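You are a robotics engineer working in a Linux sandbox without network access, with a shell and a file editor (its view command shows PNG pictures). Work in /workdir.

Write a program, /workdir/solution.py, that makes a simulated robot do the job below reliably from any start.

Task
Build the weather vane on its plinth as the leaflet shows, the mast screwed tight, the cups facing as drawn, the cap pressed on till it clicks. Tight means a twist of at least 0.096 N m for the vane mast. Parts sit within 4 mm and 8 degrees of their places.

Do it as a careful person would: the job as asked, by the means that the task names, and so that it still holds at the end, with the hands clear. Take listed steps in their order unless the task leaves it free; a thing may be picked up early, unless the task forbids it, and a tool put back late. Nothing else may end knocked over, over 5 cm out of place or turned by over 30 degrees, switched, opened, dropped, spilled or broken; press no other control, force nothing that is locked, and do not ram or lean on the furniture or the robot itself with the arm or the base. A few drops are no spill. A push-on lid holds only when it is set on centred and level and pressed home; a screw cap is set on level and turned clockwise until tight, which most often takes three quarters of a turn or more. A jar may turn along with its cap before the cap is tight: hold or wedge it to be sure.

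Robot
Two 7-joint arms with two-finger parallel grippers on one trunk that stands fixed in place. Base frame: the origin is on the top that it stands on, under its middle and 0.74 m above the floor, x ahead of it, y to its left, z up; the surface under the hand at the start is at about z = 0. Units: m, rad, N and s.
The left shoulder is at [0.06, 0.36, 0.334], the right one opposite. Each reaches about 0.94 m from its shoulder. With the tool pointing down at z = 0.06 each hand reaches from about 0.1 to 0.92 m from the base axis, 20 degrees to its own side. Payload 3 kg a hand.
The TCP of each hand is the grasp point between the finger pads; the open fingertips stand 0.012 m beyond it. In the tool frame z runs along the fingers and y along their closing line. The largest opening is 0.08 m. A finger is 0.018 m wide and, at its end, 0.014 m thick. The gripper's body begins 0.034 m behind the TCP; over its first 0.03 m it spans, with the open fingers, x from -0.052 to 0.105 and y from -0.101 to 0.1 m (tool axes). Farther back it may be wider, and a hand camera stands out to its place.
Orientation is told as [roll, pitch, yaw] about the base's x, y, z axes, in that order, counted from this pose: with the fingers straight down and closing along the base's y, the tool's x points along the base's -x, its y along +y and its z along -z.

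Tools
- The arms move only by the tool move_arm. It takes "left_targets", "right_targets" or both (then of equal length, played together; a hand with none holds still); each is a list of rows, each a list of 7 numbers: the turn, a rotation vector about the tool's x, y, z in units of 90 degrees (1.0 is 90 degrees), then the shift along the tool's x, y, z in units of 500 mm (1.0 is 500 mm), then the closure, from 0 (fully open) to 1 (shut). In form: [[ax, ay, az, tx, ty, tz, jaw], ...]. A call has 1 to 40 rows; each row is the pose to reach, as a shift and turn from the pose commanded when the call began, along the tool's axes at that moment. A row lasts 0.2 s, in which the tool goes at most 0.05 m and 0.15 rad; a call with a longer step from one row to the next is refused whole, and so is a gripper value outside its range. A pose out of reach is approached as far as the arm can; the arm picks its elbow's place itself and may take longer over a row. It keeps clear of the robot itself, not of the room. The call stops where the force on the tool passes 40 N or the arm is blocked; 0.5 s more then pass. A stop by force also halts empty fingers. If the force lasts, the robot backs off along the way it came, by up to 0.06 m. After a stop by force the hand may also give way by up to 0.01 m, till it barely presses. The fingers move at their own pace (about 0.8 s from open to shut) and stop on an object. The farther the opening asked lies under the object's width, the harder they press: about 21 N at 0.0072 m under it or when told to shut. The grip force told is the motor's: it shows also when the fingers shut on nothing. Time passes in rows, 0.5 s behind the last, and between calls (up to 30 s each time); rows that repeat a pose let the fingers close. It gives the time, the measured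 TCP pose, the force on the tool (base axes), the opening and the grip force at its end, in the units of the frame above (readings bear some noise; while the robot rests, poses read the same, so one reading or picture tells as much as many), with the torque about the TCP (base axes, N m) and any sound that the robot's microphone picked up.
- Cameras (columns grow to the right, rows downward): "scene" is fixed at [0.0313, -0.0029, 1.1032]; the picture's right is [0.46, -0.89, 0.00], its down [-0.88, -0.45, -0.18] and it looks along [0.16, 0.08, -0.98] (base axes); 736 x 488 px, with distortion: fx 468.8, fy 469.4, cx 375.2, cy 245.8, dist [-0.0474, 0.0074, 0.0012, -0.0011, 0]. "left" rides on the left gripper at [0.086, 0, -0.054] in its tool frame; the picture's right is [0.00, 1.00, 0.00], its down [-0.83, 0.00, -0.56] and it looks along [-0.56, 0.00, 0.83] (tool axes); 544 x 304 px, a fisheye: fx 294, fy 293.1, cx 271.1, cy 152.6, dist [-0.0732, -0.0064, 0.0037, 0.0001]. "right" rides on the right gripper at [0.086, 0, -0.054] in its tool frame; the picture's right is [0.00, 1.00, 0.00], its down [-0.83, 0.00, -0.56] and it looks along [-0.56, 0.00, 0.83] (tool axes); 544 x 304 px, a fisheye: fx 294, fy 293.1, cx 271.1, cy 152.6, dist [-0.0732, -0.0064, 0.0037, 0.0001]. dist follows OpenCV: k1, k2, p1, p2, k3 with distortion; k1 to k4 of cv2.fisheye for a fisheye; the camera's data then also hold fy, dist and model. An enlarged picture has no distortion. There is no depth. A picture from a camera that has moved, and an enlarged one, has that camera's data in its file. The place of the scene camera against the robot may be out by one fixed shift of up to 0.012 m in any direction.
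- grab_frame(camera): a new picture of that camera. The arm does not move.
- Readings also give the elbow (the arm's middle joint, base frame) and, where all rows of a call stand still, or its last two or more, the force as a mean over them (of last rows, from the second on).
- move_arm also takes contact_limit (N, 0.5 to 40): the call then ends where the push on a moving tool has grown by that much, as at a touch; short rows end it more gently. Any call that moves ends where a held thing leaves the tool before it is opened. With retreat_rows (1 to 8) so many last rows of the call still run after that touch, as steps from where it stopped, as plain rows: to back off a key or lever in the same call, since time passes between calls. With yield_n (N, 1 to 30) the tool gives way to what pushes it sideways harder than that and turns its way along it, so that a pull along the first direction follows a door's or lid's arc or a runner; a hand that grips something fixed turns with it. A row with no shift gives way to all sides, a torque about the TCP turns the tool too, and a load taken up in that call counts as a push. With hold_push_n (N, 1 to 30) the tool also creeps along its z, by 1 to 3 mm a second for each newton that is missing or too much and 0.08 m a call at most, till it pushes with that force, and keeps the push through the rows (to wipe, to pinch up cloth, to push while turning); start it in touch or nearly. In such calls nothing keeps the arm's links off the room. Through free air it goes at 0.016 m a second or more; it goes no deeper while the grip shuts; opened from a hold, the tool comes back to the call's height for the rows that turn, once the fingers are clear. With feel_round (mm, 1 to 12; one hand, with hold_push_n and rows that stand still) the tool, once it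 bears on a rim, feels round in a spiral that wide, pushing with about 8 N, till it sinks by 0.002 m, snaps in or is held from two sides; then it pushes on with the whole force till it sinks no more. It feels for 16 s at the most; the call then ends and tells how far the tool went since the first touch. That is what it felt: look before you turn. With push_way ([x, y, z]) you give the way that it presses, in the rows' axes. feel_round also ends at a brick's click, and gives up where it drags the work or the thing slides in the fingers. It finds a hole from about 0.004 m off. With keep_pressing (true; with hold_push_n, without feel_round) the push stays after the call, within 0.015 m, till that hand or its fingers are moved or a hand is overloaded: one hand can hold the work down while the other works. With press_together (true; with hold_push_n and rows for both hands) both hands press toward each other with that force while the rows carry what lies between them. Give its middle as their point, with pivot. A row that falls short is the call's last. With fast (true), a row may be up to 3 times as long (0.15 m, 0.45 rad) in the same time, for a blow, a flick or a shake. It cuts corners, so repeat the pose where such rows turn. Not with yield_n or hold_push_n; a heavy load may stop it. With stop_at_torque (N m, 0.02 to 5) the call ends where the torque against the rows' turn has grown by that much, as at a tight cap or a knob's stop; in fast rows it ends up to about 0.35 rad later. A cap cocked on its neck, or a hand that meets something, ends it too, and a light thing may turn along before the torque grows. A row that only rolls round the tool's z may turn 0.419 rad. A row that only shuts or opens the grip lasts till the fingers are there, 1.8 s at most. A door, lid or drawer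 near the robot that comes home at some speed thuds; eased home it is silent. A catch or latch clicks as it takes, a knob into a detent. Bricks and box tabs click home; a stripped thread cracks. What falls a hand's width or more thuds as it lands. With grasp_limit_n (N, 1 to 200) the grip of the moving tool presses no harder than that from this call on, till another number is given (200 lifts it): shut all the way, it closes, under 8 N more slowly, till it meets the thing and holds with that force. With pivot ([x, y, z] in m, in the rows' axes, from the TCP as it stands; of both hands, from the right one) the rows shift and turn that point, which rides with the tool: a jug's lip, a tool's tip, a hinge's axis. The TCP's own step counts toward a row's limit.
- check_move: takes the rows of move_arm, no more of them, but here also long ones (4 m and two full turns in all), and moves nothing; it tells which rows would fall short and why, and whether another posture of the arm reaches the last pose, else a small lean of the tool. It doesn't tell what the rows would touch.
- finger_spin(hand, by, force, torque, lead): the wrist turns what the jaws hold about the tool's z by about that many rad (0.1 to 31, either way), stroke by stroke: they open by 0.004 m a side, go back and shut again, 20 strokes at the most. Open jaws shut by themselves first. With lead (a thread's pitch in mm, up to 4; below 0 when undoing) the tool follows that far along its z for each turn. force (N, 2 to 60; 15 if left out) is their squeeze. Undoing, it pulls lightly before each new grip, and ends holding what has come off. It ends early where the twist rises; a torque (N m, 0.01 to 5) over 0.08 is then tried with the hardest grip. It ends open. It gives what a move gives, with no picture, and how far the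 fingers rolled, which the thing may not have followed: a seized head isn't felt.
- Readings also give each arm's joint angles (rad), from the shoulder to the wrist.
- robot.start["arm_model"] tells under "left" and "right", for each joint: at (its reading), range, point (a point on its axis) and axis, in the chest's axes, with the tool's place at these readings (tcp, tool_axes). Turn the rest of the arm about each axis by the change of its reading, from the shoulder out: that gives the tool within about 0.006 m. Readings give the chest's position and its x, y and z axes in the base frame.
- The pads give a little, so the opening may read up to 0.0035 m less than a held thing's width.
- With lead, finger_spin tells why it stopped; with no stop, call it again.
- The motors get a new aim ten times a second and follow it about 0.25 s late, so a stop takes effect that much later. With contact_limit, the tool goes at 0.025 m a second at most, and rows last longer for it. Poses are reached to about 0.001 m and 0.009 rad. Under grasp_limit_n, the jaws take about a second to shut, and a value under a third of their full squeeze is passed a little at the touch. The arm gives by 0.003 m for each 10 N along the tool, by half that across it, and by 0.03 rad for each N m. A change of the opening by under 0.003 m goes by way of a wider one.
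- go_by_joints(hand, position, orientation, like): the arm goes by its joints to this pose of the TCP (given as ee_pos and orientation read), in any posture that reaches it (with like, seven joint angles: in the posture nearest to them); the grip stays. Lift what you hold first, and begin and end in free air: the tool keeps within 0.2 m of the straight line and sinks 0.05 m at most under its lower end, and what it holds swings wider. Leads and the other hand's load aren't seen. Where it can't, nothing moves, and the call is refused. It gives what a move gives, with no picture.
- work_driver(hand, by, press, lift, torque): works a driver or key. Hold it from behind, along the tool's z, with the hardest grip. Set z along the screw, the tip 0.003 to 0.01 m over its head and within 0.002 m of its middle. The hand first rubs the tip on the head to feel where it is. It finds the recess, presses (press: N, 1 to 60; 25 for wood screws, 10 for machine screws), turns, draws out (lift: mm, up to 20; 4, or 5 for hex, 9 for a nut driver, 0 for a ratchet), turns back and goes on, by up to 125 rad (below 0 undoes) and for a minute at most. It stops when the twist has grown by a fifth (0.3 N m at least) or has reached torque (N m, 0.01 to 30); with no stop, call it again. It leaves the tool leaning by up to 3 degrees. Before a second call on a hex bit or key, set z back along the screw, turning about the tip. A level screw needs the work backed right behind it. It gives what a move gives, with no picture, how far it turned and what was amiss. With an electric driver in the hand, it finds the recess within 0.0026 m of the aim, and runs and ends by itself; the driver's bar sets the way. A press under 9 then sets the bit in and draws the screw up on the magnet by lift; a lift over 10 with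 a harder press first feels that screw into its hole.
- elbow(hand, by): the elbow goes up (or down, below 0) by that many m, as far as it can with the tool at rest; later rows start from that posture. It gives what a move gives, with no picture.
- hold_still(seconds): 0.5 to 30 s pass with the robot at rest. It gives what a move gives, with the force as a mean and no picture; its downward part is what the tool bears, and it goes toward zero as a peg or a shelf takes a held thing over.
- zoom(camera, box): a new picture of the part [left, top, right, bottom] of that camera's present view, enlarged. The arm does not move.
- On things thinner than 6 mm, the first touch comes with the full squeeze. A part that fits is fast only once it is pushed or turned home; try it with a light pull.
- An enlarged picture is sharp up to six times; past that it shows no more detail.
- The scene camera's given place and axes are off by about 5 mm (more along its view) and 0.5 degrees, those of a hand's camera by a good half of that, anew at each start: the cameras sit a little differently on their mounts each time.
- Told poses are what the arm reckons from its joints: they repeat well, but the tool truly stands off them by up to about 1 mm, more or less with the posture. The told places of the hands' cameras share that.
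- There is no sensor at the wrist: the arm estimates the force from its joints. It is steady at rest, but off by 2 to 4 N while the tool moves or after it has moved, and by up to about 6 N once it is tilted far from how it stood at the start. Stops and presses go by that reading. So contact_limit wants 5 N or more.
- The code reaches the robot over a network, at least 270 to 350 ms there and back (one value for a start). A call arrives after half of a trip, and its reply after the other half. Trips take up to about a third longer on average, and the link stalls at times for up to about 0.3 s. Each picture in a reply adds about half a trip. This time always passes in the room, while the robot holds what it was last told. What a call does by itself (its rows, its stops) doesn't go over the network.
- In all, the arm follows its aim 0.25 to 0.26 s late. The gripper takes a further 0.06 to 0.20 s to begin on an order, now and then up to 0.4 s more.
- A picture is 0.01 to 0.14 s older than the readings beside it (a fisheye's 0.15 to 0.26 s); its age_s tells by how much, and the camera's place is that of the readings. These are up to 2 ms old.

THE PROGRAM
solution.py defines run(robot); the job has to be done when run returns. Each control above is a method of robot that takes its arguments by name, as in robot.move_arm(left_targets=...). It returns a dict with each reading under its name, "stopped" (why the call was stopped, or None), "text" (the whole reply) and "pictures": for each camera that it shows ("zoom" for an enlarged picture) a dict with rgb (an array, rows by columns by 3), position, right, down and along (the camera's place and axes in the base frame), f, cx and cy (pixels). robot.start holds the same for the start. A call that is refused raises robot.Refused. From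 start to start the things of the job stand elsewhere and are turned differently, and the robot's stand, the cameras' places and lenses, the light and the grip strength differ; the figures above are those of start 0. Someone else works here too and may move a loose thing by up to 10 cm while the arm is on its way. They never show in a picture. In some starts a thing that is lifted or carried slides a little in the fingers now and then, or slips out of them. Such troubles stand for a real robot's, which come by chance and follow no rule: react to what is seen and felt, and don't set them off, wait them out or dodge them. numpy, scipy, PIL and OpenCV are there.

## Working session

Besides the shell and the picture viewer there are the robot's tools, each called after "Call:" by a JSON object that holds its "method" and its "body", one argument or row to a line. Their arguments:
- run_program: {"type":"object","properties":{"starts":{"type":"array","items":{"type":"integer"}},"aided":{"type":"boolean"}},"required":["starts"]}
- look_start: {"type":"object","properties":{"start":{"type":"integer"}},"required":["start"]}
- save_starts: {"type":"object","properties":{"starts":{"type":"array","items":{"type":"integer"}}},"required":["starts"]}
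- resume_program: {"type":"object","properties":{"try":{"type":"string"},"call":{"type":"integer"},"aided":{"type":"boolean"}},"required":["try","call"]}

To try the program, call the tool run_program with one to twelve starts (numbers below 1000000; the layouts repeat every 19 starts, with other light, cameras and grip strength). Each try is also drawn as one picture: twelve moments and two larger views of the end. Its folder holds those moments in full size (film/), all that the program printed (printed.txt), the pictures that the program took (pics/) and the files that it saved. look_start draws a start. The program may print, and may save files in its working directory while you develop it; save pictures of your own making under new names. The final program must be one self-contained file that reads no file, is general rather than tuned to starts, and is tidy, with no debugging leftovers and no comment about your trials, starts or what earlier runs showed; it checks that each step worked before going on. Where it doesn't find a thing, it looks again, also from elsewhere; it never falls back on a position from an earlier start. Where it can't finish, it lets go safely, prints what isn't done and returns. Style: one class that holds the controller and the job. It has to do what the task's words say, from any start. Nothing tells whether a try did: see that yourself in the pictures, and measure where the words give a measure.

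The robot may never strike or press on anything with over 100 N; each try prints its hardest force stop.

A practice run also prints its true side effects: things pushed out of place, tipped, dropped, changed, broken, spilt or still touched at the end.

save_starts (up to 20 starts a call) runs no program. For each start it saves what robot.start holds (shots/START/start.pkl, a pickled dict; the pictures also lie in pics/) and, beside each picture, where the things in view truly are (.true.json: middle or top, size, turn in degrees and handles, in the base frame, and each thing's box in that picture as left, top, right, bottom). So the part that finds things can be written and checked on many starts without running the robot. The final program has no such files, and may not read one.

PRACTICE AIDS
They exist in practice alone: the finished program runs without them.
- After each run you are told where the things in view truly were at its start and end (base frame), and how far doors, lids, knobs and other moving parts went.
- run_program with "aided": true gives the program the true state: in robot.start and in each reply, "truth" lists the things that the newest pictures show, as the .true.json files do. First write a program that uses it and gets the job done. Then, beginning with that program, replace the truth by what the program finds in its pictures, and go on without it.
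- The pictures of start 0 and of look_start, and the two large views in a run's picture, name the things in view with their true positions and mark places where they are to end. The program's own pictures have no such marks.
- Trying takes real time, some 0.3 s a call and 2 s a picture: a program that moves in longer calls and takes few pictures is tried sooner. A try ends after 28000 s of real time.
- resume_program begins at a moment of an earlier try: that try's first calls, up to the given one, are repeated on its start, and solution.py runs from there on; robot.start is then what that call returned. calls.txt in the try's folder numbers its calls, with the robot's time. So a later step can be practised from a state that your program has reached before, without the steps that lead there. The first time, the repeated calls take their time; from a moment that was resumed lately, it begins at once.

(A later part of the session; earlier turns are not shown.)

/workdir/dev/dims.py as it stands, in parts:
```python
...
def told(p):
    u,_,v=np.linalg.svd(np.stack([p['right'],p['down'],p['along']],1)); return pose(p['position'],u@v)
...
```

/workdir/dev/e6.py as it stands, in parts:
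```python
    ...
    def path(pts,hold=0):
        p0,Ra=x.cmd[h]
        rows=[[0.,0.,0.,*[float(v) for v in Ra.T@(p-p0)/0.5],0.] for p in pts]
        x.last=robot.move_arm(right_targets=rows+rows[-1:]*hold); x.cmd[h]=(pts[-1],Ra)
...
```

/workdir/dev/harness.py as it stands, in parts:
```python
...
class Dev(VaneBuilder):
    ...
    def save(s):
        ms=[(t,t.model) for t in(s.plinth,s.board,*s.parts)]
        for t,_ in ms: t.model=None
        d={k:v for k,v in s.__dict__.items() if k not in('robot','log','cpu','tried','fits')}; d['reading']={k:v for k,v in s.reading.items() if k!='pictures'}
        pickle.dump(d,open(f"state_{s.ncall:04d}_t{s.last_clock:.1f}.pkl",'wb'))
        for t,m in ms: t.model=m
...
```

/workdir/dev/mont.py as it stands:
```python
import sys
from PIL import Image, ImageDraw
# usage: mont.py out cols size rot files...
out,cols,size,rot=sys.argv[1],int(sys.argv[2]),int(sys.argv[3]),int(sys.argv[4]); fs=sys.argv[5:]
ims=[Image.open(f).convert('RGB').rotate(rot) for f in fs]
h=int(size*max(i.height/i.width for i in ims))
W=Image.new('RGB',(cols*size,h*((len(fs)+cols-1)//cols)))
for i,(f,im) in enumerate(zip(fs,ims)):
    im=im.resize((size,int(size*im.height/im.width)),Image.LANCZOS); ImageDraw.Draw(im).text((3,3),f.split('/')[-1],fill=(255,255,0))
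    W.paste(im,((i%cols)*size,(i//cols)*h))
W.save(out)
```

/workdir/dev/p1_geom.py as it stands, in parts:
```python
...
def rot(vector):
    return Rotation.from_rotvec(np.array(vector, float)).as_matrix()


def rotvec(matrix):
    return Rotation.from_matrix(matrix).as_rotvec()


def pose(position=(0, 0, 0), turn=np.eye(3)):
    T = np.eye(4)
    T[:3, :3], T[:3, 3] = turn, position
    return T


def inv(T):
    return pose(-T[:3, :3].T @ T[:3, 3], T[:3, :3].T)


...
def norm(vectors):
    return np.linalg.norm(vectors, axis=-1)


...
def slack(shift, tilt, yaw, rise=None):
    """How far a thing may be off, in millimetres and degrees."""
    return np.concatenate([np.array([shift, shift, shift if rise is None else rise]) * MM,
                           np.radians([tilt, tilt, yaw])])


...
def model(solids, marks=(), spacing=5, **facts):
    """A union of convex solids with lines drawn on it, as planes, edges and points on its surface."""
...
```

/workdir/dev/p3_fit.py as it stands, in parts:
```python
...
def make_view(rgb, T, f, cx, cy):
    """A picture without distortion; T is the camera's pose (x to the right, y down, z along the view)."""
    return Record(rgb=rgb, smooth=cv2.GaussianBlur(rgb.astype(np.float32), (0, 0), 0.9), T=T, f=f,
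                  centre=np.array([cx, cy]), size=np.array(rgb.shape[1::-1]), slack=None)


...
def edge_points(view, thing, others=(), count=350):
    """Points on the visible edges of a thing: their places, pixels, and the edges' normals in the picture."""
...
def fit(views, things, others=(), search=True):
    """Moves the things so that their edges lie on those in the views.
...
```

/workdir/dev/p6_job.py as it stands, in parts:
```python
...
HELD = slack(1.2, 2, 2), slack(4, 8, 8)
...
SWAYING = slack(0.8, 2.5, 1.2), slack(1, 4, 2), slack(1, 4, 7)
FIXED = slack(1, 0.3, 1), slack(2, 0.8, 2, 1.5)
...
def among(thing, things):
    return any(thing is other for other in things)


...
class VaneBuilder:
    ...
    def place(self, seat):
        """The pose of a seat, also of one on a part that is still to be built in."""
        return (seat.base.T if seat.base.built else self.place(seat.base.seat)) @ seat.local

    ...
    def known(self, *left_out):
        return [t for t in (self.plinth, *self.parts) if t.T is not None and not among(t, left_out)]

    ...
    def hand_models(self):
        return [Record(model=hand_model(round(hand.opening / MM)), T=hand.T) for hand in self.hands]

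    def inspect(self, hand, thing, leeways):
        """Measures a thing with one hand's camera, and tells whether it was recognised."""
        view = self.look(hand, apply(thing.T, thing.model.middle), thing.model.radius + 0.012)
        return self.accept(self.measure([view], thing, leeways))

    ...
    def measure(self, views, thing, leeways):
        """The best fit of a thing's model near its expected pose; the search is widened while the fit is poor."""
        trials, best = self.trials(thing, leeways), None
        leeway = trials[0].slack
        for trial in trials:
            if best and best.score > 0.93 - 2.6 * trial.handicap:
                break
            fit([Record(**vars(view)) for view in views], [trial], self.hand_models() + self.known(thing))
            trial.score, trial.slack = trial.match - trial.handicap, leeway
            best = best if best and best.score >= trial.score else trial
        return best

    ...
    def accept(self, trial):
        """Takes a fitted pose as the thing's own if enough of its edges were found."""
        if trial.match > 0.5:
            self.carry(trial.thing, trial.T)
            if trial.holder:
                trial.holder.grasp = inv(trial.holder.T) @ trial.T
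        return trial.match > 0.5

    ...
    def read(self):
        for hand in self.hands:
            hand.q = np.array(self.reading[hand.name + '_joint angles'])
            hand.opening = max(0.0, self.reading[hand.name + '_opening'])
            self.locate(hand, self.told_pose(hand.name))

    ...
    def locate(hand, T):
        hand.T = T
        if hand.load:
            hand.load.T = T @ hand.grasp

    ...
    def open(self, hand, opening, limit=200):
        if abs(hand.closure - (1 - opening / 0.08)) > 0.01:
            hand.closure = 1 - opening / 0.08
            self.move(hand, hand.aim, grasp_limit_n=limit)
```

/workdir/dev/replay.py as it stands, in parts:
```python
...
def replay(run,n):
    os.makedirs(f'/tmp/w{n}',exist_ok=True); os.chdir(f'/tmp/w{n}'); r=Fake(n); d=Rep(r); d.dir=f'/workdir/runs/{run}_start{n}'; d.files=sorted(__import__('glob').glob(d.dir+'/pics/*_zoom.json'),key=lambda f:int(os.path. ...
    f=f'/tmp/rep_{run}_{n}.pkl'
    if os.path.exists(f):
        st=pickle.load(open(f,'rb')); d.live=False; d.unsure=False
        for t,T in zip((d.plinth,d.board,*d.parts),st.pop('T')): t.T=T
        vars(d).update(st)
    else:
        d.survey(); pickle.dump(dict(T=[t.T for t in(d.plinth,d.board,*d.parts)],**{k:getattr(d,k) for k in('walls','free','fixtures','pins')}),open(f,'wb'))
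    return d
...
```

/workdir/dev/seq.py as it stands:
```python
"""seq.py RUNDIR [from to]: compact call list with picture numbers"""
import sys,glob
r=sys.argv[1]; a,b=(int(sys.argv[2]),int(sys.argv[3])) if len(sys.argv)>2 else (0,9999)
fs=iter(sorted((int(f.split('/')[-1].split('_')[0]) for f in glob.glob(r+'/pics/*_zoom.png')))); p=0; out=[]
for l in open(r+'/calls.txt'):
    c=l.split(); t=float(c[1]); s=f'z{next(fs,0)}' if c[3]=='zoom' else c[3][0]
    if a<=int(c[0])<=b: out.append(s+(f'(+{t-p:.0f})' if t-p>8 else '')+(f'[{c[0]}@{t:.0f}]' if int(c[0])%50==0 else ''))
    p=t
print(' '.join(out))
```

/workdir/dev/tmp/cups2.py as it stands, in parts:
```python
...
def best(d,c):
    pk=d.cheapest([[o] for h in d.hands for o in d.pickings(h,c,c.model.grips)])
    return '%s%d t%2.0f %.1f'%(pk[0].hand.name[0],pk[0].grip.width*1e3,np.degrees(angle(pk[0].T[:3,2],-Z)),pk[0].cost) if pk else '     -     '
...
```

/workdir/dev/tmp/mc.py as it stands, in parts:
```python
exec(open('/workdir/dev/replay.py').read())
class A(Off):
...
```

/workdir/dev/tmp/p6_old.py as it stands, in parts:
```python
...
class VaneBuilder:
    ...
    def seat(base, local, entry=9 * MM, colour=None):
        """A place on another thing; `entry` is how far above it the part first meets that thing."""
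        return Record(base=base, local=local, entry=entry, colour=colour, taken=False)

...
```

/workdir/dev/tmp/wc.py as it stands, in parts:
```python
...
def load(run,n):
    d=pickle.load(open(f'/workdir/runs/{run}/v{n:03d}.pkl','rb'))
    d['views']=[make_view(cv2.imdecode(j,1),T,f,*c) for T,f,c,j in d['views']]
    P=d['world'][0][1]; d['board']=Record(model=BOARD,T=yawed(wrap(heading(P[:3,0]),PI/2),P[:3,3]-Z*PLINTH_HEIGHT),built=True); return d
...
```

View /tmp/m.png

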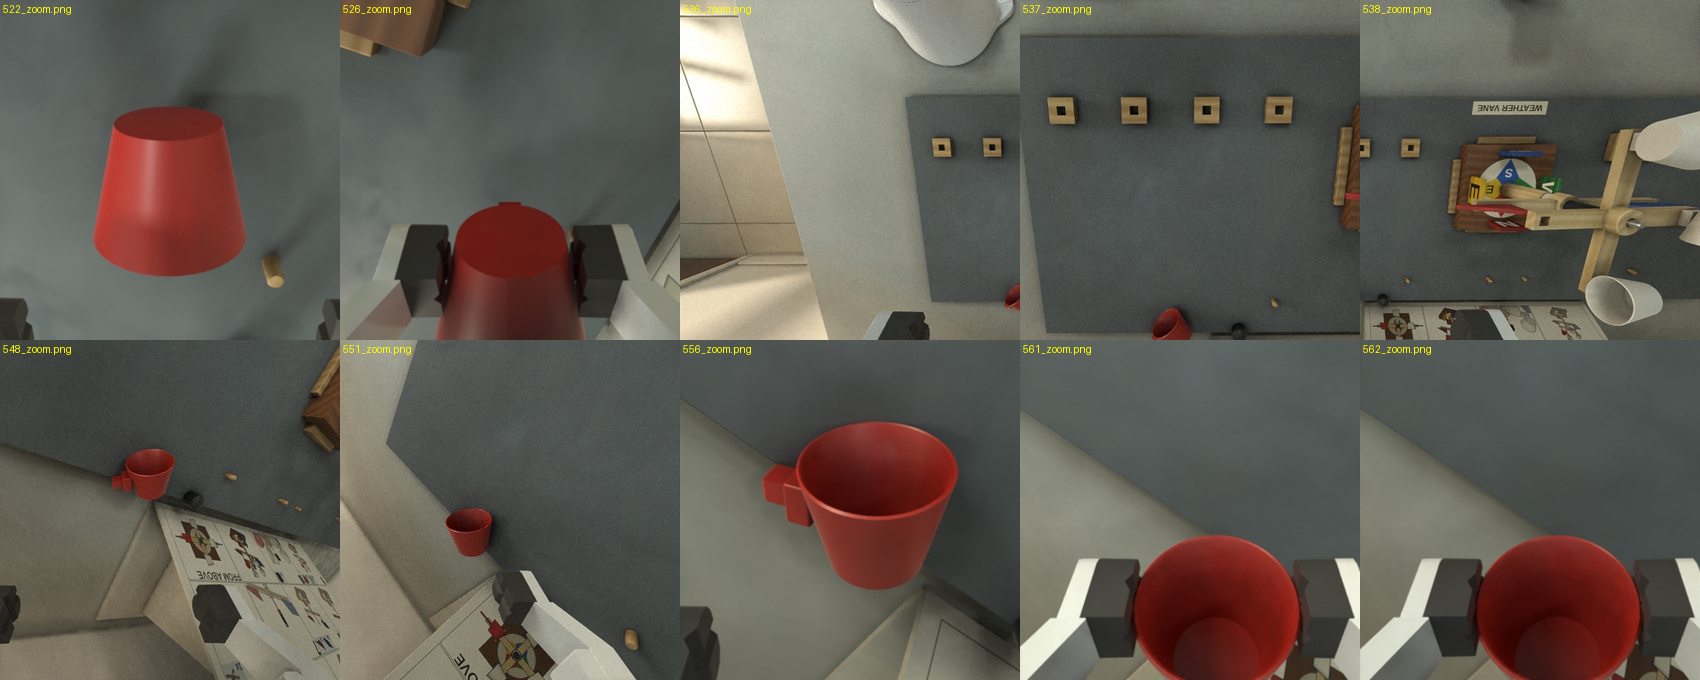

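```bash
cd /workdir; for s in 107 110 113; do echo "== $s"; python3 dev/seq.py runs/024_start$s | tail -c 2300; done
```

```text
== 107
 g g z352 z353 z354 z355 z356 z357 g(+19) z360 g z362 g g z365 g z367 m(+9) g z370 m m m z374 g g g g z380 z381 m z383 z384 m z386 z387 m[350@847] z389 z390 m m z393 z394 m g g g z399 m m m z404 g g z407 m m m m m z413 g g m g z418 m m m z422 g g g m g z429 z430 m z432 z433 m z435 z436 m z438 z439 m[400@940] m z442 z443 g m g z447 m m m z451 g g g z456 z457 m z459 z460 m z462 z463 m z465 z466 m m z469 z470 m g g g g z476 m m m z480 g g g g z485 z486 m z489 z490 m z492[450@1028] z493 m z495 z496 m m z499 z500 m g g z504 m m m z508 g g g z512 z513 m z515 z516 m z518 z519 m z521 z522 m m z525 z526 g g g g m g g z535 m m m z539 g g m g[500@1110] z544 z545 m z547 z548 m z550 z551 m z553 z554 m z556 z557 m m z560 z561 g m g g z567 m m m z571 g g g z575 z576 m z578 z579 m z581 z582 m z584 z585 m m z588 z589 m g g g g[550@1190] z595 m m m z599 g g g g g z606 z607 m z609 z610 m z612 z613 m z615 z616 m m z619 z620 m g z623 m m m z627 g g g z631 z632 m z634 g g z637 z638 m z640 g g z644 z645 m[600@1266] z647 g z649 m m m m m z655 g m g z659 z660 z661 z662 z663 z664 g g z667 z668 z669 z670 z671 z672 g(+21) z675 g z677 g m g z681 m m m z685 g g z688 z689 m z691 z692 m z694 z695 m z697[650@1367] z698 m m z701 z702 m g g z706 m m m z710 g g g g z716 z717 m z719 z720 m z722 z723 m z725 z726 m m z729 z730 m g g z734 z735 z736 z737 z738 z739 g g z742 z743 z744 z745 z746 z747 g(+12)[700@1450] m g g z752 m m m z756 g g g z761 z762 m z764 z765 m z767 z768 m z770 z771 m m z774 z775 g m g z779 m g g z783 z784 z785 z786 z787 z788 g g z791 z792 z793 z794 z795 z796 g(+9) z798 g[750@1535] z800 m g z803 m m m z807 g g z811 m m m m m z817 g m g g z822 m m m z826 g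 g m g z831 z832 m z834 z835 m z837 z838 m z840 z841 m z843 z844 m z846 z847 m z849 z850[800@1623] m z852 z853 m z855 g g g z860 z861 m z863 z864 m z866 z867 m z869 z870 m z872 z873 m z875 z876 m z878 z879 m m m z883 z884 m g g z888 z889 z890 z891 z892 z893 m g z896 m m m z900 g[850@1703] g g g z905 z906 m z908 z909 m z911 z912 m z914 z915 m z918 z919 m z921 z922 m z924 z925 m z927 z928 m z930 z931 m z933 z934 m z936 z937 m z939 z940 m z942 z943 m z945 z946 m z948 z949 m z951 z952[900@1770] m m z955 z956 g m g z960 m m m m m m m m z969 g g m g z974 z975 z976 z977 z978 z979 g m g z984 m g g m z989 z990 m m m z994 z995 g g g g g g
== 110
 m m z170 z171 m g g z176 m m[150@438] m z180 g g g z184 z185 m z187 z188 m z191 z192 m z194 z195 m m z198 z199 m g z202 m m m z206 g g z210 z211 m z213 z214 m z216 g(+34) g g z221 m m m m m z227 m g g z231[200@549] z232 z233 z234 z235 z236 g g z240 z241 z242 z243 z244 z245 g(+18) z247 g z249 g z252 g z254 m g z257 m m m z261 g g z264 m m m m m z271 m g g z275 m m m z279 g g g g g[250@655] g z287 z288 m z290 z291 m z293 z294 m z296 z297 m m z300 z301 g g m g z306 m m m z311 g g g g z316 z317 m z319 z320 m z322 z323 m z325 z326 m z328 z329 m z331 z332 m m z335 z336[300@726] g g m g z342 m m m z346 g g g z350 z351 m z353 z354 m z356 z357 m z359 z360 m m z364 z365 m g z368 m m m z372 g g g g m g z379 z380 m z382 z383 m z385 z386 m z389[350@814] z390 m m z393 z394 m g g z398 m m m z402 g g g z406 z407 m z409 z410 m z412 z413 m z415 z416 m m z419 z420 g g m g g z427 m m m z431 g g m g z436 z437 m z439 z440[400@892] m z442 g g z445 z446 m z448 z449 m z452 z453 m z455 z456 m m z459 z460 g m g z464 z465 z466 z467 z468 z469 g g z472 z473 z474 z475 z476 z477 g(+15) z480 g g z483 g(+14) m g z487 m m m z491 g[450@989] g g z495 z496 m z498 z499 m z501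 z502 m z505 z506 m z508 z509 m m z512 z513 m g g z517 m m m z521 g g g m g z527 z528 m z530 z531 m z533 z534 m z536 z537 m z540 z541 m m z544[500@1068] z545 m g g z549 m m m z553 g g g z557 z558 m z560 z561 m z563 z564 m z566 z567 m m z570 z571 m g g z575 m m m z580 g g g g g z586 z587 m z589 z590 m z592 z593 m z595[550@1146] z596 m m m z600 z601 m g g z605 m m m z609 g g g g z614 z616 m z618 z619 m z621 z622 m z624 z625 m m z628 z629 g m g g g z635 m m m z639 g g g z643 z644 m z646[600@1229] g g z649 z650 m z652 z653 m z656 g g g z660 z661 m z663 z664 m z666 g g g z670 m m m m m z676 g m g z680 z681 z682 z683 z684 z685 g g z688 z689 z690 z691 z692 z693 g(+25) z696 g z698[650@1324] g z700 g z702 g m g z706 m g g z710 z711 z712 z713 z714 z715 g g z718 z719 z720 z721 z722 z723 g(+21) z725 g z727 g z730 g z732 m g z735 m m m z739 g g g z744 m m m m m z750[700@1436] g m g g z755 m m m z759 g g m g z764 z766 m z768 z769 m z771 z772 m z774 z775 m m z778 z779 g m g g z784 m m m z788 g g g z792 z793 m z795 z796 m z798 z799 m z801[750@1522] z802 m m z805 z806 m g z809 m m m m m m m m z819 m g g g z824 z825 z826 z827 z828 z829 g g g g
== 113
g z385 m[350@694] g z388 m m m z392 g g g g z397 z398 m z400 z401 m z403 z404 m z406 z407 m z409 z410 m m m z415 z416 m(+12) g g z420 m m m m m z426 g z428 m m m m m z435 m(+13) g z438[400@793] m m m m m z444 g z446 m m m m m z453 m(+10) g z456 m m m m m z462 g g z465 m m m m m z472 g m g g g z478 m m m z482 g g z486 m m m m m[450@893] z492 g g m g z498 m m m z502 g g m g z507 z508 m z510 z511 m z513 g g g z517 z518 m z520 z521 m z523 z524 m z526 g g g z531 z532 m z534 g g z537 m m m m m z543[500@971] m g g z547 z548 z549 z550 z551 z552 g g z555 z556 z557 z558 z559 z560 g(+10) m g z565 m m m z569 g g g g g m g z578 z579 z580 z581 z582 z583 g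 g z586 z587 z588 z589 z590 z591 g(+18) z594 g z596[550@1066] m(+20) g g z600 m m m m m g g z608 z609 z610 z611 z612 z613 g g z616 z617 z618 z619 z620 z621 m(+21) g g z626 m m m m m z632 g g z637 m m m m m z643 g(+14) g m g z649 m[600@1200] m m m m z655 g z657 m m m m m z663 g m g g z668 m m m z672 g z674 m m m m m z680 g g m g z686 m m m z690 g g m g z695 z696 m z698 g g g[650@1291] z702 z703 m z705 z706 m z708 z709 m z711 z712 m z714 z715 m z717 z718 m z720 z721 m z723 g g z726 m m m m m z733 m g g z737 z738 z739 z740 z741 z742 g g z745 z746 z747 z748 z749 z750 g(+11) z752[700@1365] g z754 g m g g z759 m m m z763 g g g z767 z768 m z770 z771 m z774 z775 m z777 z778 m m m z782 z783 g m g g z788 m m m z792 g g g z796 z797 m z799 z800 m z802 z803[750@1443] m z805 z806 m m z809 z810 m g g z814 m m m z818 g g g z823 z824 m z826 z827 m z829 z830 m z832 z833 m m z836 z837 m g z840 m m m z844 g g z847 z848 m z850 z851 m z853 z854[800@1520] m z856 z857 m m z860 z861 m g g z865 m m m z869 g g g g z875 z876 m z878 z879 m z881 z882 m z884 z885 m m z888 z889 g m g g z894 m m m z898 g m g z902 z903 m z905[850@1601] g g z908 z909 m z911 g g z914 z915 m z917 g(+8) g z920 m m m m m z926 m g g z931 z932 z933 z934 z935 z936 g g z939 z940 z941 z942 z943 z944 m(+14) g z947 m m m z951 g g g z955 z956[900@1693] m z958 z959 m z961 z962 m z964 z965 m m m z969 z970 m g g z974 m m m z978 g g g g g z985 z986 m z988 z989 m z991 z992 m z994 z995 m m z998 z999 g m g g z1004 m m m[950@1775] z1008 g g g z1012 z1013 m z1015 z1016 m z1018 z1019 m z1021 z1022 m m z1025 z1026 m g z1029 m m m m m m m m z1038 g g m g z1044 z1045 z1046 z1047 z1048 z1049 g g g g
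```

```bash
cd /workdir; f(){ r=$1; shift; for n in "$@"; do ls runs/024_start$r/pics/${n}_*.png; done; }; python3 dev/mont.py /tmp/m.png 6 300 0 $(f 107 627 631 632 637 638 647 852 853 878 879 883 884 896 900 905 906 951 952) $(f 110 639 643 644 652 653 664) $(f 113 898 902 903 908 909 917)
```

```text
(no output)
```

View /tmp/m.png

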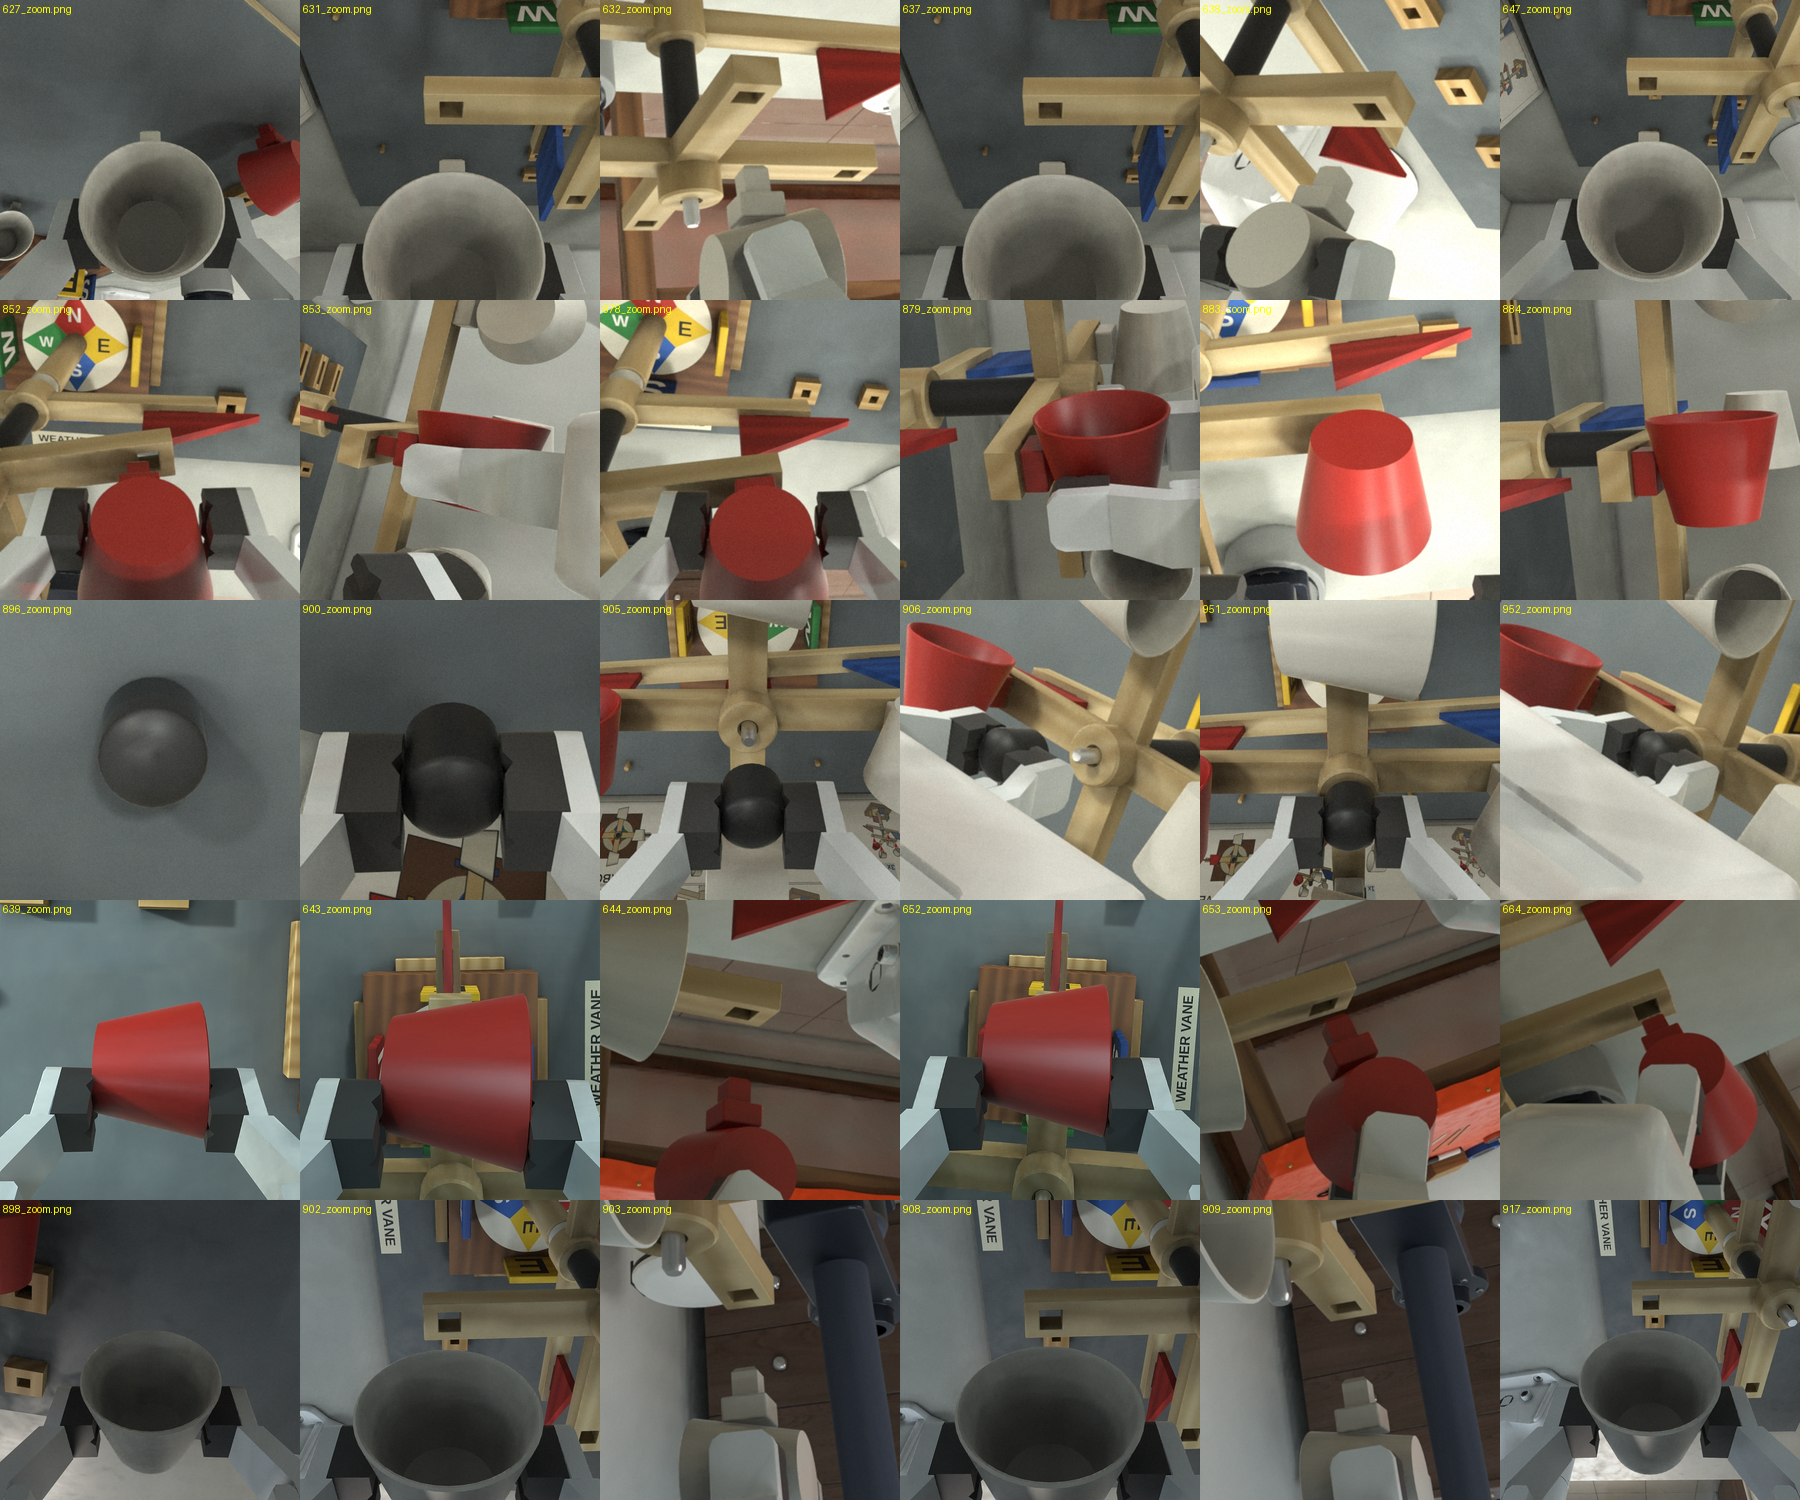

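Call:
{"method": "save_starts", "body": {
  "starts": [107,108,109,110,112,113]
}}

```text
shots/107: start.pkl, pics/000_scene.true.json, pics/000_right.true.json, pics/000_left.true.json
shots/108: start.pkl, pics/000_scene.true.json, pics/000_right.true.json, pics/000_left.true.json
shots/109: start.pkl, pics/000_scene.true.json, pics/000_right.true.json, pics/000_left.true.json
shots/110: start.pkl, pics/000_scene.true.json, pics/000_right.true.json, pics/000_left.true.json
shots/112: start.pkl, pics/000_scene.true.json, pics/000_right.true.json, pics/000_left.true.json
shots/113: start.pkl, pics/000_scene.true.json, pics/000_right.true.json, pics/000_left.true.json
```

```bash
cd /workdir; cat dev/fake.py; cat runs/024_start107/pics/631_zoom.json | head -c 600; ls dev dev/tmp
```

```text
"""kinematic stand-in for the robot: checks planning offline (no pictures)"""
import sys,json
src=''.join(open(f'/workdir/dev/{p}.py').read() for p in('p1_geom','p2_kit','p3_fit','p4_arm','p5_find','p6_job','harness'))
exec(compile(src,'all','exec'))
class Fake:
    class Refused(Exception): pass
    def __init__(s,n):
        s.start=pickle.load(open(f'/workdir/shots/{n}/start.pkl','rb'))
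        tr=json.load(open(f'/workdir/shots/{n}/pics/000_scene.true.json')); tr=tr if isinstance(tr,list) else tr['things']
        for h in('left','right'):
            try: t2=json.load(open(f'/workdir/shots/{n}/pics/000_{h}.true.json')); tr+=[t for t in(t2 if isinstance(t2,list) else t2['things']) if not any(t['centre']==u['centre'] for u in tr)]
            except FileNotFoundError: pass
        if n==6: tr.append(dict(name='wind cup',centre=[0.241,-0.487,0.024],yaw=-178.0,tilt=168))
        s.start['truth']=tr
        s.r={k:v for k,v in s.start.items()}; s.r['text']=''; s.r['stopped']=None; s.arm={h:make_arm(s.start['arm_model'][h],np.array([0,0,.334])) for h in('left','right')}; s.n=0
    def put(s,h,T,q):
        s.r[h+'_ee_pos']=T[:3,3].round(5).tolist(); s.r[h+'_orientation']=Rotation.from_matrix(T[:3,:3]@TOOL_DOWN).as_euler('xyz').round(5).tolist(); s.r[h+'_joint angles']=list(q); return dict(s.r)
    def go_by_joints(s,hand,position,orientation,like):
        s.r['clock']+=1.5+np.abs(np.array(like)-s.r[hand+'_joint angles']).max()*1.2; s.n+=1
        return s.put(hand,pose(position,Rotation.from_euler('xyz',orientation).as_matrix()@TOOL_DOWN),like)
    def move_arm(s,**k):
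        h='left' if 'left_targets' in k else 'right'; row=np.array(k[h+'_targets'][-1]); assert len(k[h+'_targets'])<=40
        T=pose(s.r[h+'_ee_pos'],Rotation.from_euler('xyz',s.r[h+'_orientation']).as_matrix()@TOOL_DOWN)@pose(row[3:6]*.5,rot(row[:3]*PI/2))
        s.r[h+'_opening']=0.08*(1-row[6]) if row[6]<1 else s.width; s.r['clock']+=1+0.2*len(k[h+'_targets'])
        q,c=inverse(s.arm[h],T,np.array(s.r[h+'_joint angles']))
        if not np.isfinite(c[0]): print('   ?? move out of planned reach',h,T[:3,3].round(3),q.round(2))
        return dict(s.put(h,T,q[0]),text='click' if k.get('contact_limit')==14 else '')
    def finger_spin(s,**k): return dict(s.r,stopped=None,text='',**{'fingers rolled':min(k['by'],9)})
class Off(Dev):
    def save(s): pass
    def zoom(s,*a): return Record()
    def calibrate(s,hand): hand.calibrated=True
    def inspect(s,*a): return True
    def watch(s,*a): return True
    def feel(s,*a): return 0
    def survey(s):
        s.overview(True)
        if s.plinth.T is None:
            th=[from_truth(t) for t in s.robot.start['truth'] if t['name'] in NAMES]; cups=[t for t in th if t.name=='cup']; cups[RED].colour='red'
            yc=[t for t in th if t.name=='mast'][0].T[1,3]+0.14
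            s.plinth.T=pose([0.305,yc-0.005,0.0435]); s.board.T=pose([0.305,yc-0.005,0.019]); s.walls=s.board.T[:2,3]+ROOM
            for p in s.parts:
                t=next(t for t in th if (t.name,t.colour)==(p.name,p.colour)); th=[x for x in th if x is not t]; p.T=t.T
                if t.tilt>30:
                    R=rot(Z*heading(t.T[:3,0]))@aligning(p.model.rests[3 if t.tilt<80 else 2 if t.tilt<100 else 5],-Z)@yawed(PI*0)[:3,:3]; c=apply(t.T,p.model.middle)-R@p.model.middle; c[2]=s.ground(c)-(p.model.corners@R[2]).min(); p.T=pose(c,R)
        grid=apply(s.board.T,[(x,y,0) for x in np.arange(-0.09,0.171,0.01) for y in np.arange(-0.37,0.371,0.01)])
        pts=np.concatenate([apply(t.T,t.model.points) for t in s.known()])
        s.free=grid[cdist(grid[:,:2],pts[:,:2]).min(1)>0.025]
        if s.pins is None: s.pins=as_balls(np.array([p.T[:3,3] for p in s.parts if not p.model.peg])+Z*0.009,3*MM)
        yc=s.board.T[1,3]+0.005; hs=[box(30,30,(9,9))+(245,yc/MM+y,19) for y in(-150,-225,-300,-375)]+[box(44,18,(9,9))+(245,yc/MM+y,19) for y in(165,215,265,315)]+[box(16,36,(9,9))+(360,yc/MM+y,19) for y in(185,305)]
        hs=np.concatenate(hs)*MM; s.free=s.free[cdist(s.free[:,:2],hs[:,:2]).min(1)>0.018]
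        s.fixtures=np.concatenate([s.stand,s.pins,as_balls(hs),as_balls(apply(s.board.T,LEAFLET),0.008),as_balls(apply(s.board.T,BOARD_RIM-Z*4*MM))]); s.unsure=False
    def go_to(s,o):
        s.robot.width=o.grip.width; super().go_to(o)
        if o.seat: print(f"->{getattr(o.seat.base,'name','board'):6s} tilt {np.degrees(angle(o.T[:3,2],-Z)):.0f} c{o.cost:.1f} drop{o.drop*1e3:.0f} t{s.reading['clock']:.0f} j{s.robot.n} cpu{time.process_time()-s.c0:.0f}")
        else: print(f"  {o.part.name:6s}{o.part.colour:7s}{o.hand.name[0]} w{o.grip.width*1e3:.0f} tilt {np.degrees(angle(o.T[:3,2],-Z)):.0f} c{o.cost:.1f}",end=' ')
RED=0
if __name__=='__main__':
  os.chdir('/tmp')
  for n in map(int,sys.argv[1:]):
    print('start',n); d=Off(Fake(n)); d.c0=time.process_time()
    try: d.build()
    except StopIteration: print('no truth')
    print('END',n,'t%.0f'%d.reading['clock'],'cpu%.0f'%(time.process_time()-d.c0),'j',d.robot.n)
{"position": [0.3718, -0.0972, 0.3067], "right": [-1.0, -0.0098, 0.0016], "down": [-0.0051, 0.6415, 0.7671], "along": [-0.0085, 0.7671, -0.6415], "f": 641.3, "cx": 272.1, "cy": 249.5, "age_s": 0.217}dev:
bak
bench.py
dims.py
e1.py
e2.py
e3.py
e4.py
e5.py
e6.py
edge.py
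fake.py
final.sh
flat.py
harness.py
inj.py
kin.py
lg.py
lm.py
mk.sh
model.py
mont.py
p1_geom.py
p2_kit.py
p3_fit.py
p4_arm.py
p5_find.py
p6_job.py
reach.py
replay.py
scat.py
seq.py
st.py
sub.py
svy.py
tmp
x1.py
xlib.py

dev/tmp:
audit.py
cap.py
cls.py
col.pkl
col.py
cups.py
cups2.py
d1.py
d2.py
d3.py
d4.py
d5.py
d6.py
det.py
f1.txt
f2.txt
fg.py
fg2.py
fpar.pkl
harness_old.py
he.pkl
he.py
he2.pkl
he2.py
mc.py
ovdata.py
p3_a.py
p6_b.py
p6_old.py
ph.py
prof.py
r1.py
r2.py
r3.py
r4.py
r5.py
r6.py
rt.py
sc.py
settle.py
t.py
w1.py
w2.py
wc.py
wc2.py
wc3.py
why.py
```

```bash
cd /workdir; cat > dev/tmp/wt.py <<'E'
"""replays recorded watch pictures"""
import sys,glob
exec(open('/workdir/dev/replay.py').read())
def base(run,n):
    f=f'/tmp/wt_{run}_{n}.pkl'
    if not os.path.exists(f):
        g=f'/tmp/rep_{run}_{n}.pkl'
        if os.path.exists(g): os.remove(g)
        d=replay(run,n); pickle.dump([h.mount for h in d.hands],open(f,'wb'))
    d=replay(run,n)
    for h,m in zip(d.hands,pickle.load(open(f,'rb'))): h.mount=m
    return d
def pic(d,k):
    f=f'{d.dir}/pics/{k:03d}_zoom'; j=json.load(open(f+'.json')); rgb=np.array(Image.open(f+'.png').convert('RGB'))
    return j,rgb,pose(j['position'],rot(rotvec(np.stack([j['right'],j['down'],j['along']],1))))
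def setup(run,n,hn,name,colour,kins,width,yawk=None):
    d=base(run,n); hand=d.hands[hn]; d.queue=[]
    def zoom(h,frame):
        j,rgb,cam=pic(d,d.queue.pop(0)); d.locate(h,cam@inv(d.told[h.name])); return make_view(rgb,h.T@h.mount,j['f'],j['cx'],j['cy'])
    d.zoom=zoom
    for step in d.steps:
        if any(p.name==name for p in step): break
        for p in step: p.T=d.place(p.seat); p.built=True
    for p in d.parts:
        if not p.built: p.T=None
    part=next(p for p in step if p.name==name and p.colour==colour)
    hand.opening=width; hand.other.opening=0.08
    d.queue=[kins]; v=zoom(hand,None); best=None
    for g in part.model.grips:
        if abs(g.width-width)>0.0025: continue
        th=Record(model=part.model,T=hand.T@inv(g.T),slack=slack(2,4,4))
        fit([Record(**vars(v))],[th],d.hand_models(),search=False)
        if best is None or th.match>best.match: best=th
    hand.load=part; hand.grasp=inv(hand.T)@best.T; part.T=best.T
    d.queue=[kins]; print('inspect',round(best.match,2),Dev.inspect(d,hand,part,HELD))
    return d,hand,part
def choose(d,hand,part,k):
    j,rgb,cam=pic(d,k); T=cam@inv(d.told[hand.name])@hand.grasp
    step=next(s for s in d.steps if among(part,s)); seats=[p.seat for p in step]
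    part.seat=min(seats,key=lambda s:norm((d.place(s)-T)[:2,3]))
def draw(views,things,others,out):
    ims=[]
    for v in views:
        im=v.rgb.copy()
        for th in things:
            _,px,_=edge_points(v,th,[t for t in(*things,*others) if t is not th])
            for p in px: cv2.circle(im,tuple(int(round(x*8)) for x in p),8,(0,255,0),-1,cv2.LINE_AA,3)
        ims.append(cv2.resize(im,(500,500)))
    Image.fromarray(np.hstack(ims)).save(out)
def show(d,hand,part,ks,out=None):
    d.queue=list(ks); bs=part.seat.base
    views=[d.zoom(h,None) for h in(hand,hand.other)]; views[1].slack=slack(0.8,0.12,0.12)
    lower=d.measure(views,bs,SWAYING if bs.spins else FIXED); m0=lower.match; d.accept(lower)
    T0=part.T; upper=d.measure(views,part,HELD); m1=upper.match; v0=views[1].T
    fit(views,[lower,upper],d.hand_models()+d.known(bs,part),search=False)
    print(ks,'base %.2f part %.2f joint %.2f %.2f'%(m0,m1,lower.match,upper.match),'view shift',((views[1].T-v0)[:3,3]*1e3).round(1),'part shift',((upper.T-T0)[:3,3]*1e3).round(1),'handicap',upper.handicap)
    if out: draw(views,[lower,upper],d.hand_models()+d.known(bs,part),out)
    d.accept(lower); d.accept(upper)
CASES=[(107,'white',627,.036,[(631,632),(637,638)]),(108,'white',596,.033,[(602,603),(608,609),(615,616)]),(110,'red',639,.033,[(643,644),(649,650),(652,653),(663,664)]),(113,'white',898,.036,[(902,903),(908,909)])]
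if len(sys.argv)>1 and sys.argv[1]=='run':
  for n,col,kins,w,pairs in CASES:
    d0=base('024',n); j,_,cam=pic(d0,pairs[0][0]); j2,_,cam2=pic(d0,pairs[0][1]); hn=int(cam[1,3]<cam2[1,3])
    print('==',n,'hand',hn)
    d,hand,part=setup('024',n,hn,'cup',col,kins,w); choose(d,hand,part,pairs[0][0])
    for i,ks in enumerate(pairs): show(d,hand,part,ks,f'/tmp/wt_{n}_{i}.png')
E
timeout 550 python3 dev/tmp/wt.py run 2>&1 | tail -30
```

```text
== 107 hand 1
inspect 0.61 True
(631, 632) base 0.89 part 0.74 joint 0.90 0.44 view shift [ 0.8 -0.9  0.2] part shift [-0.1  0.4  0.2] handicap 0.0
(637, 638) base 0.90 part 0.66 joint 0.89 0.45 view shift [ 0.7 -0.8  0.4] part shift [0.  0.2 0.2] handicap 0.0
== 108 hand 1
inspect 0.75 True
(602, 603) base 0.97 part 0.59 joint 0.65 0.45 view shift [ 0.2 -0.2  0.3] part shift [ 0.2  0.1 -0.3] handicap 0.0
(608, 609) base 0.97 part 0.52 joint 0.96 0.51 view shift [-0.6 -0.5  0.1] part shift [0.3 0.4 0.3] handicap 0.0
(615, 616) base 0.97 part 0.65 joint 0.51 0.51 view shift [-0.5 -0.4  0.2] part shift [-0.1  0.2  0.4] handicap 0.0
== 110 hand 1
inspect 0.86 True
(643, 644) base 0.71 part 0.59 joint 0.56 0.41 view shift [-0.2  0.2  0.3] part shift [-2.1 -0.9 -1.3] handicap 0.0
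(649, 650) base 0.79 part 0.69 joint 0.60 0.66 view shift [-0.6  0.5  0.1] part shift [-1.2 -6.1 -2.2] handicap 0.04
(652, 653) base 0.77 part 0.70 joint 0.68 0.40 view shift [ 0.   0.4 -0.2] part shift [-0.2  0.9  0.7] handicap 0.0
(663, 664) base 0.89 part 0.82 joint 0.65 0.44 view shift [-0.2  0.1  0.3] part shift [-0.7  2.   1.5] handicap 0.04
== 113 hand 0
inspect 0.83 True
(902, 903) base 0.83 part 0.85 joint 0.50 0.47 view shift [-0.1 -0.2 -0. ] part shift [-0.1 -0.   0.2] handicap 0.0
(908, 909) base 0.76 part 0.78 joint 0.49 0.47 view shift [ 0.   0.3 -0. ] part shift [0.  0.1 0.1] handicap 0.0
```

```bash
cd /workdir; python3 -c "
from PIL import Image
fs=['/tmp/wt_107_0.png','/tmp/wt_108_0.png','/tmp/wt_110_2.png','/tmp/wt_113_0.png']
W=Image.new('RGB',(2000,1000))
for i,f in enumerate(fs): W.paste(Image.open(f),((i%2)*1000,(i//2)*500))
W.save('/tmp/m.png')"
```

```text
(no output)
```

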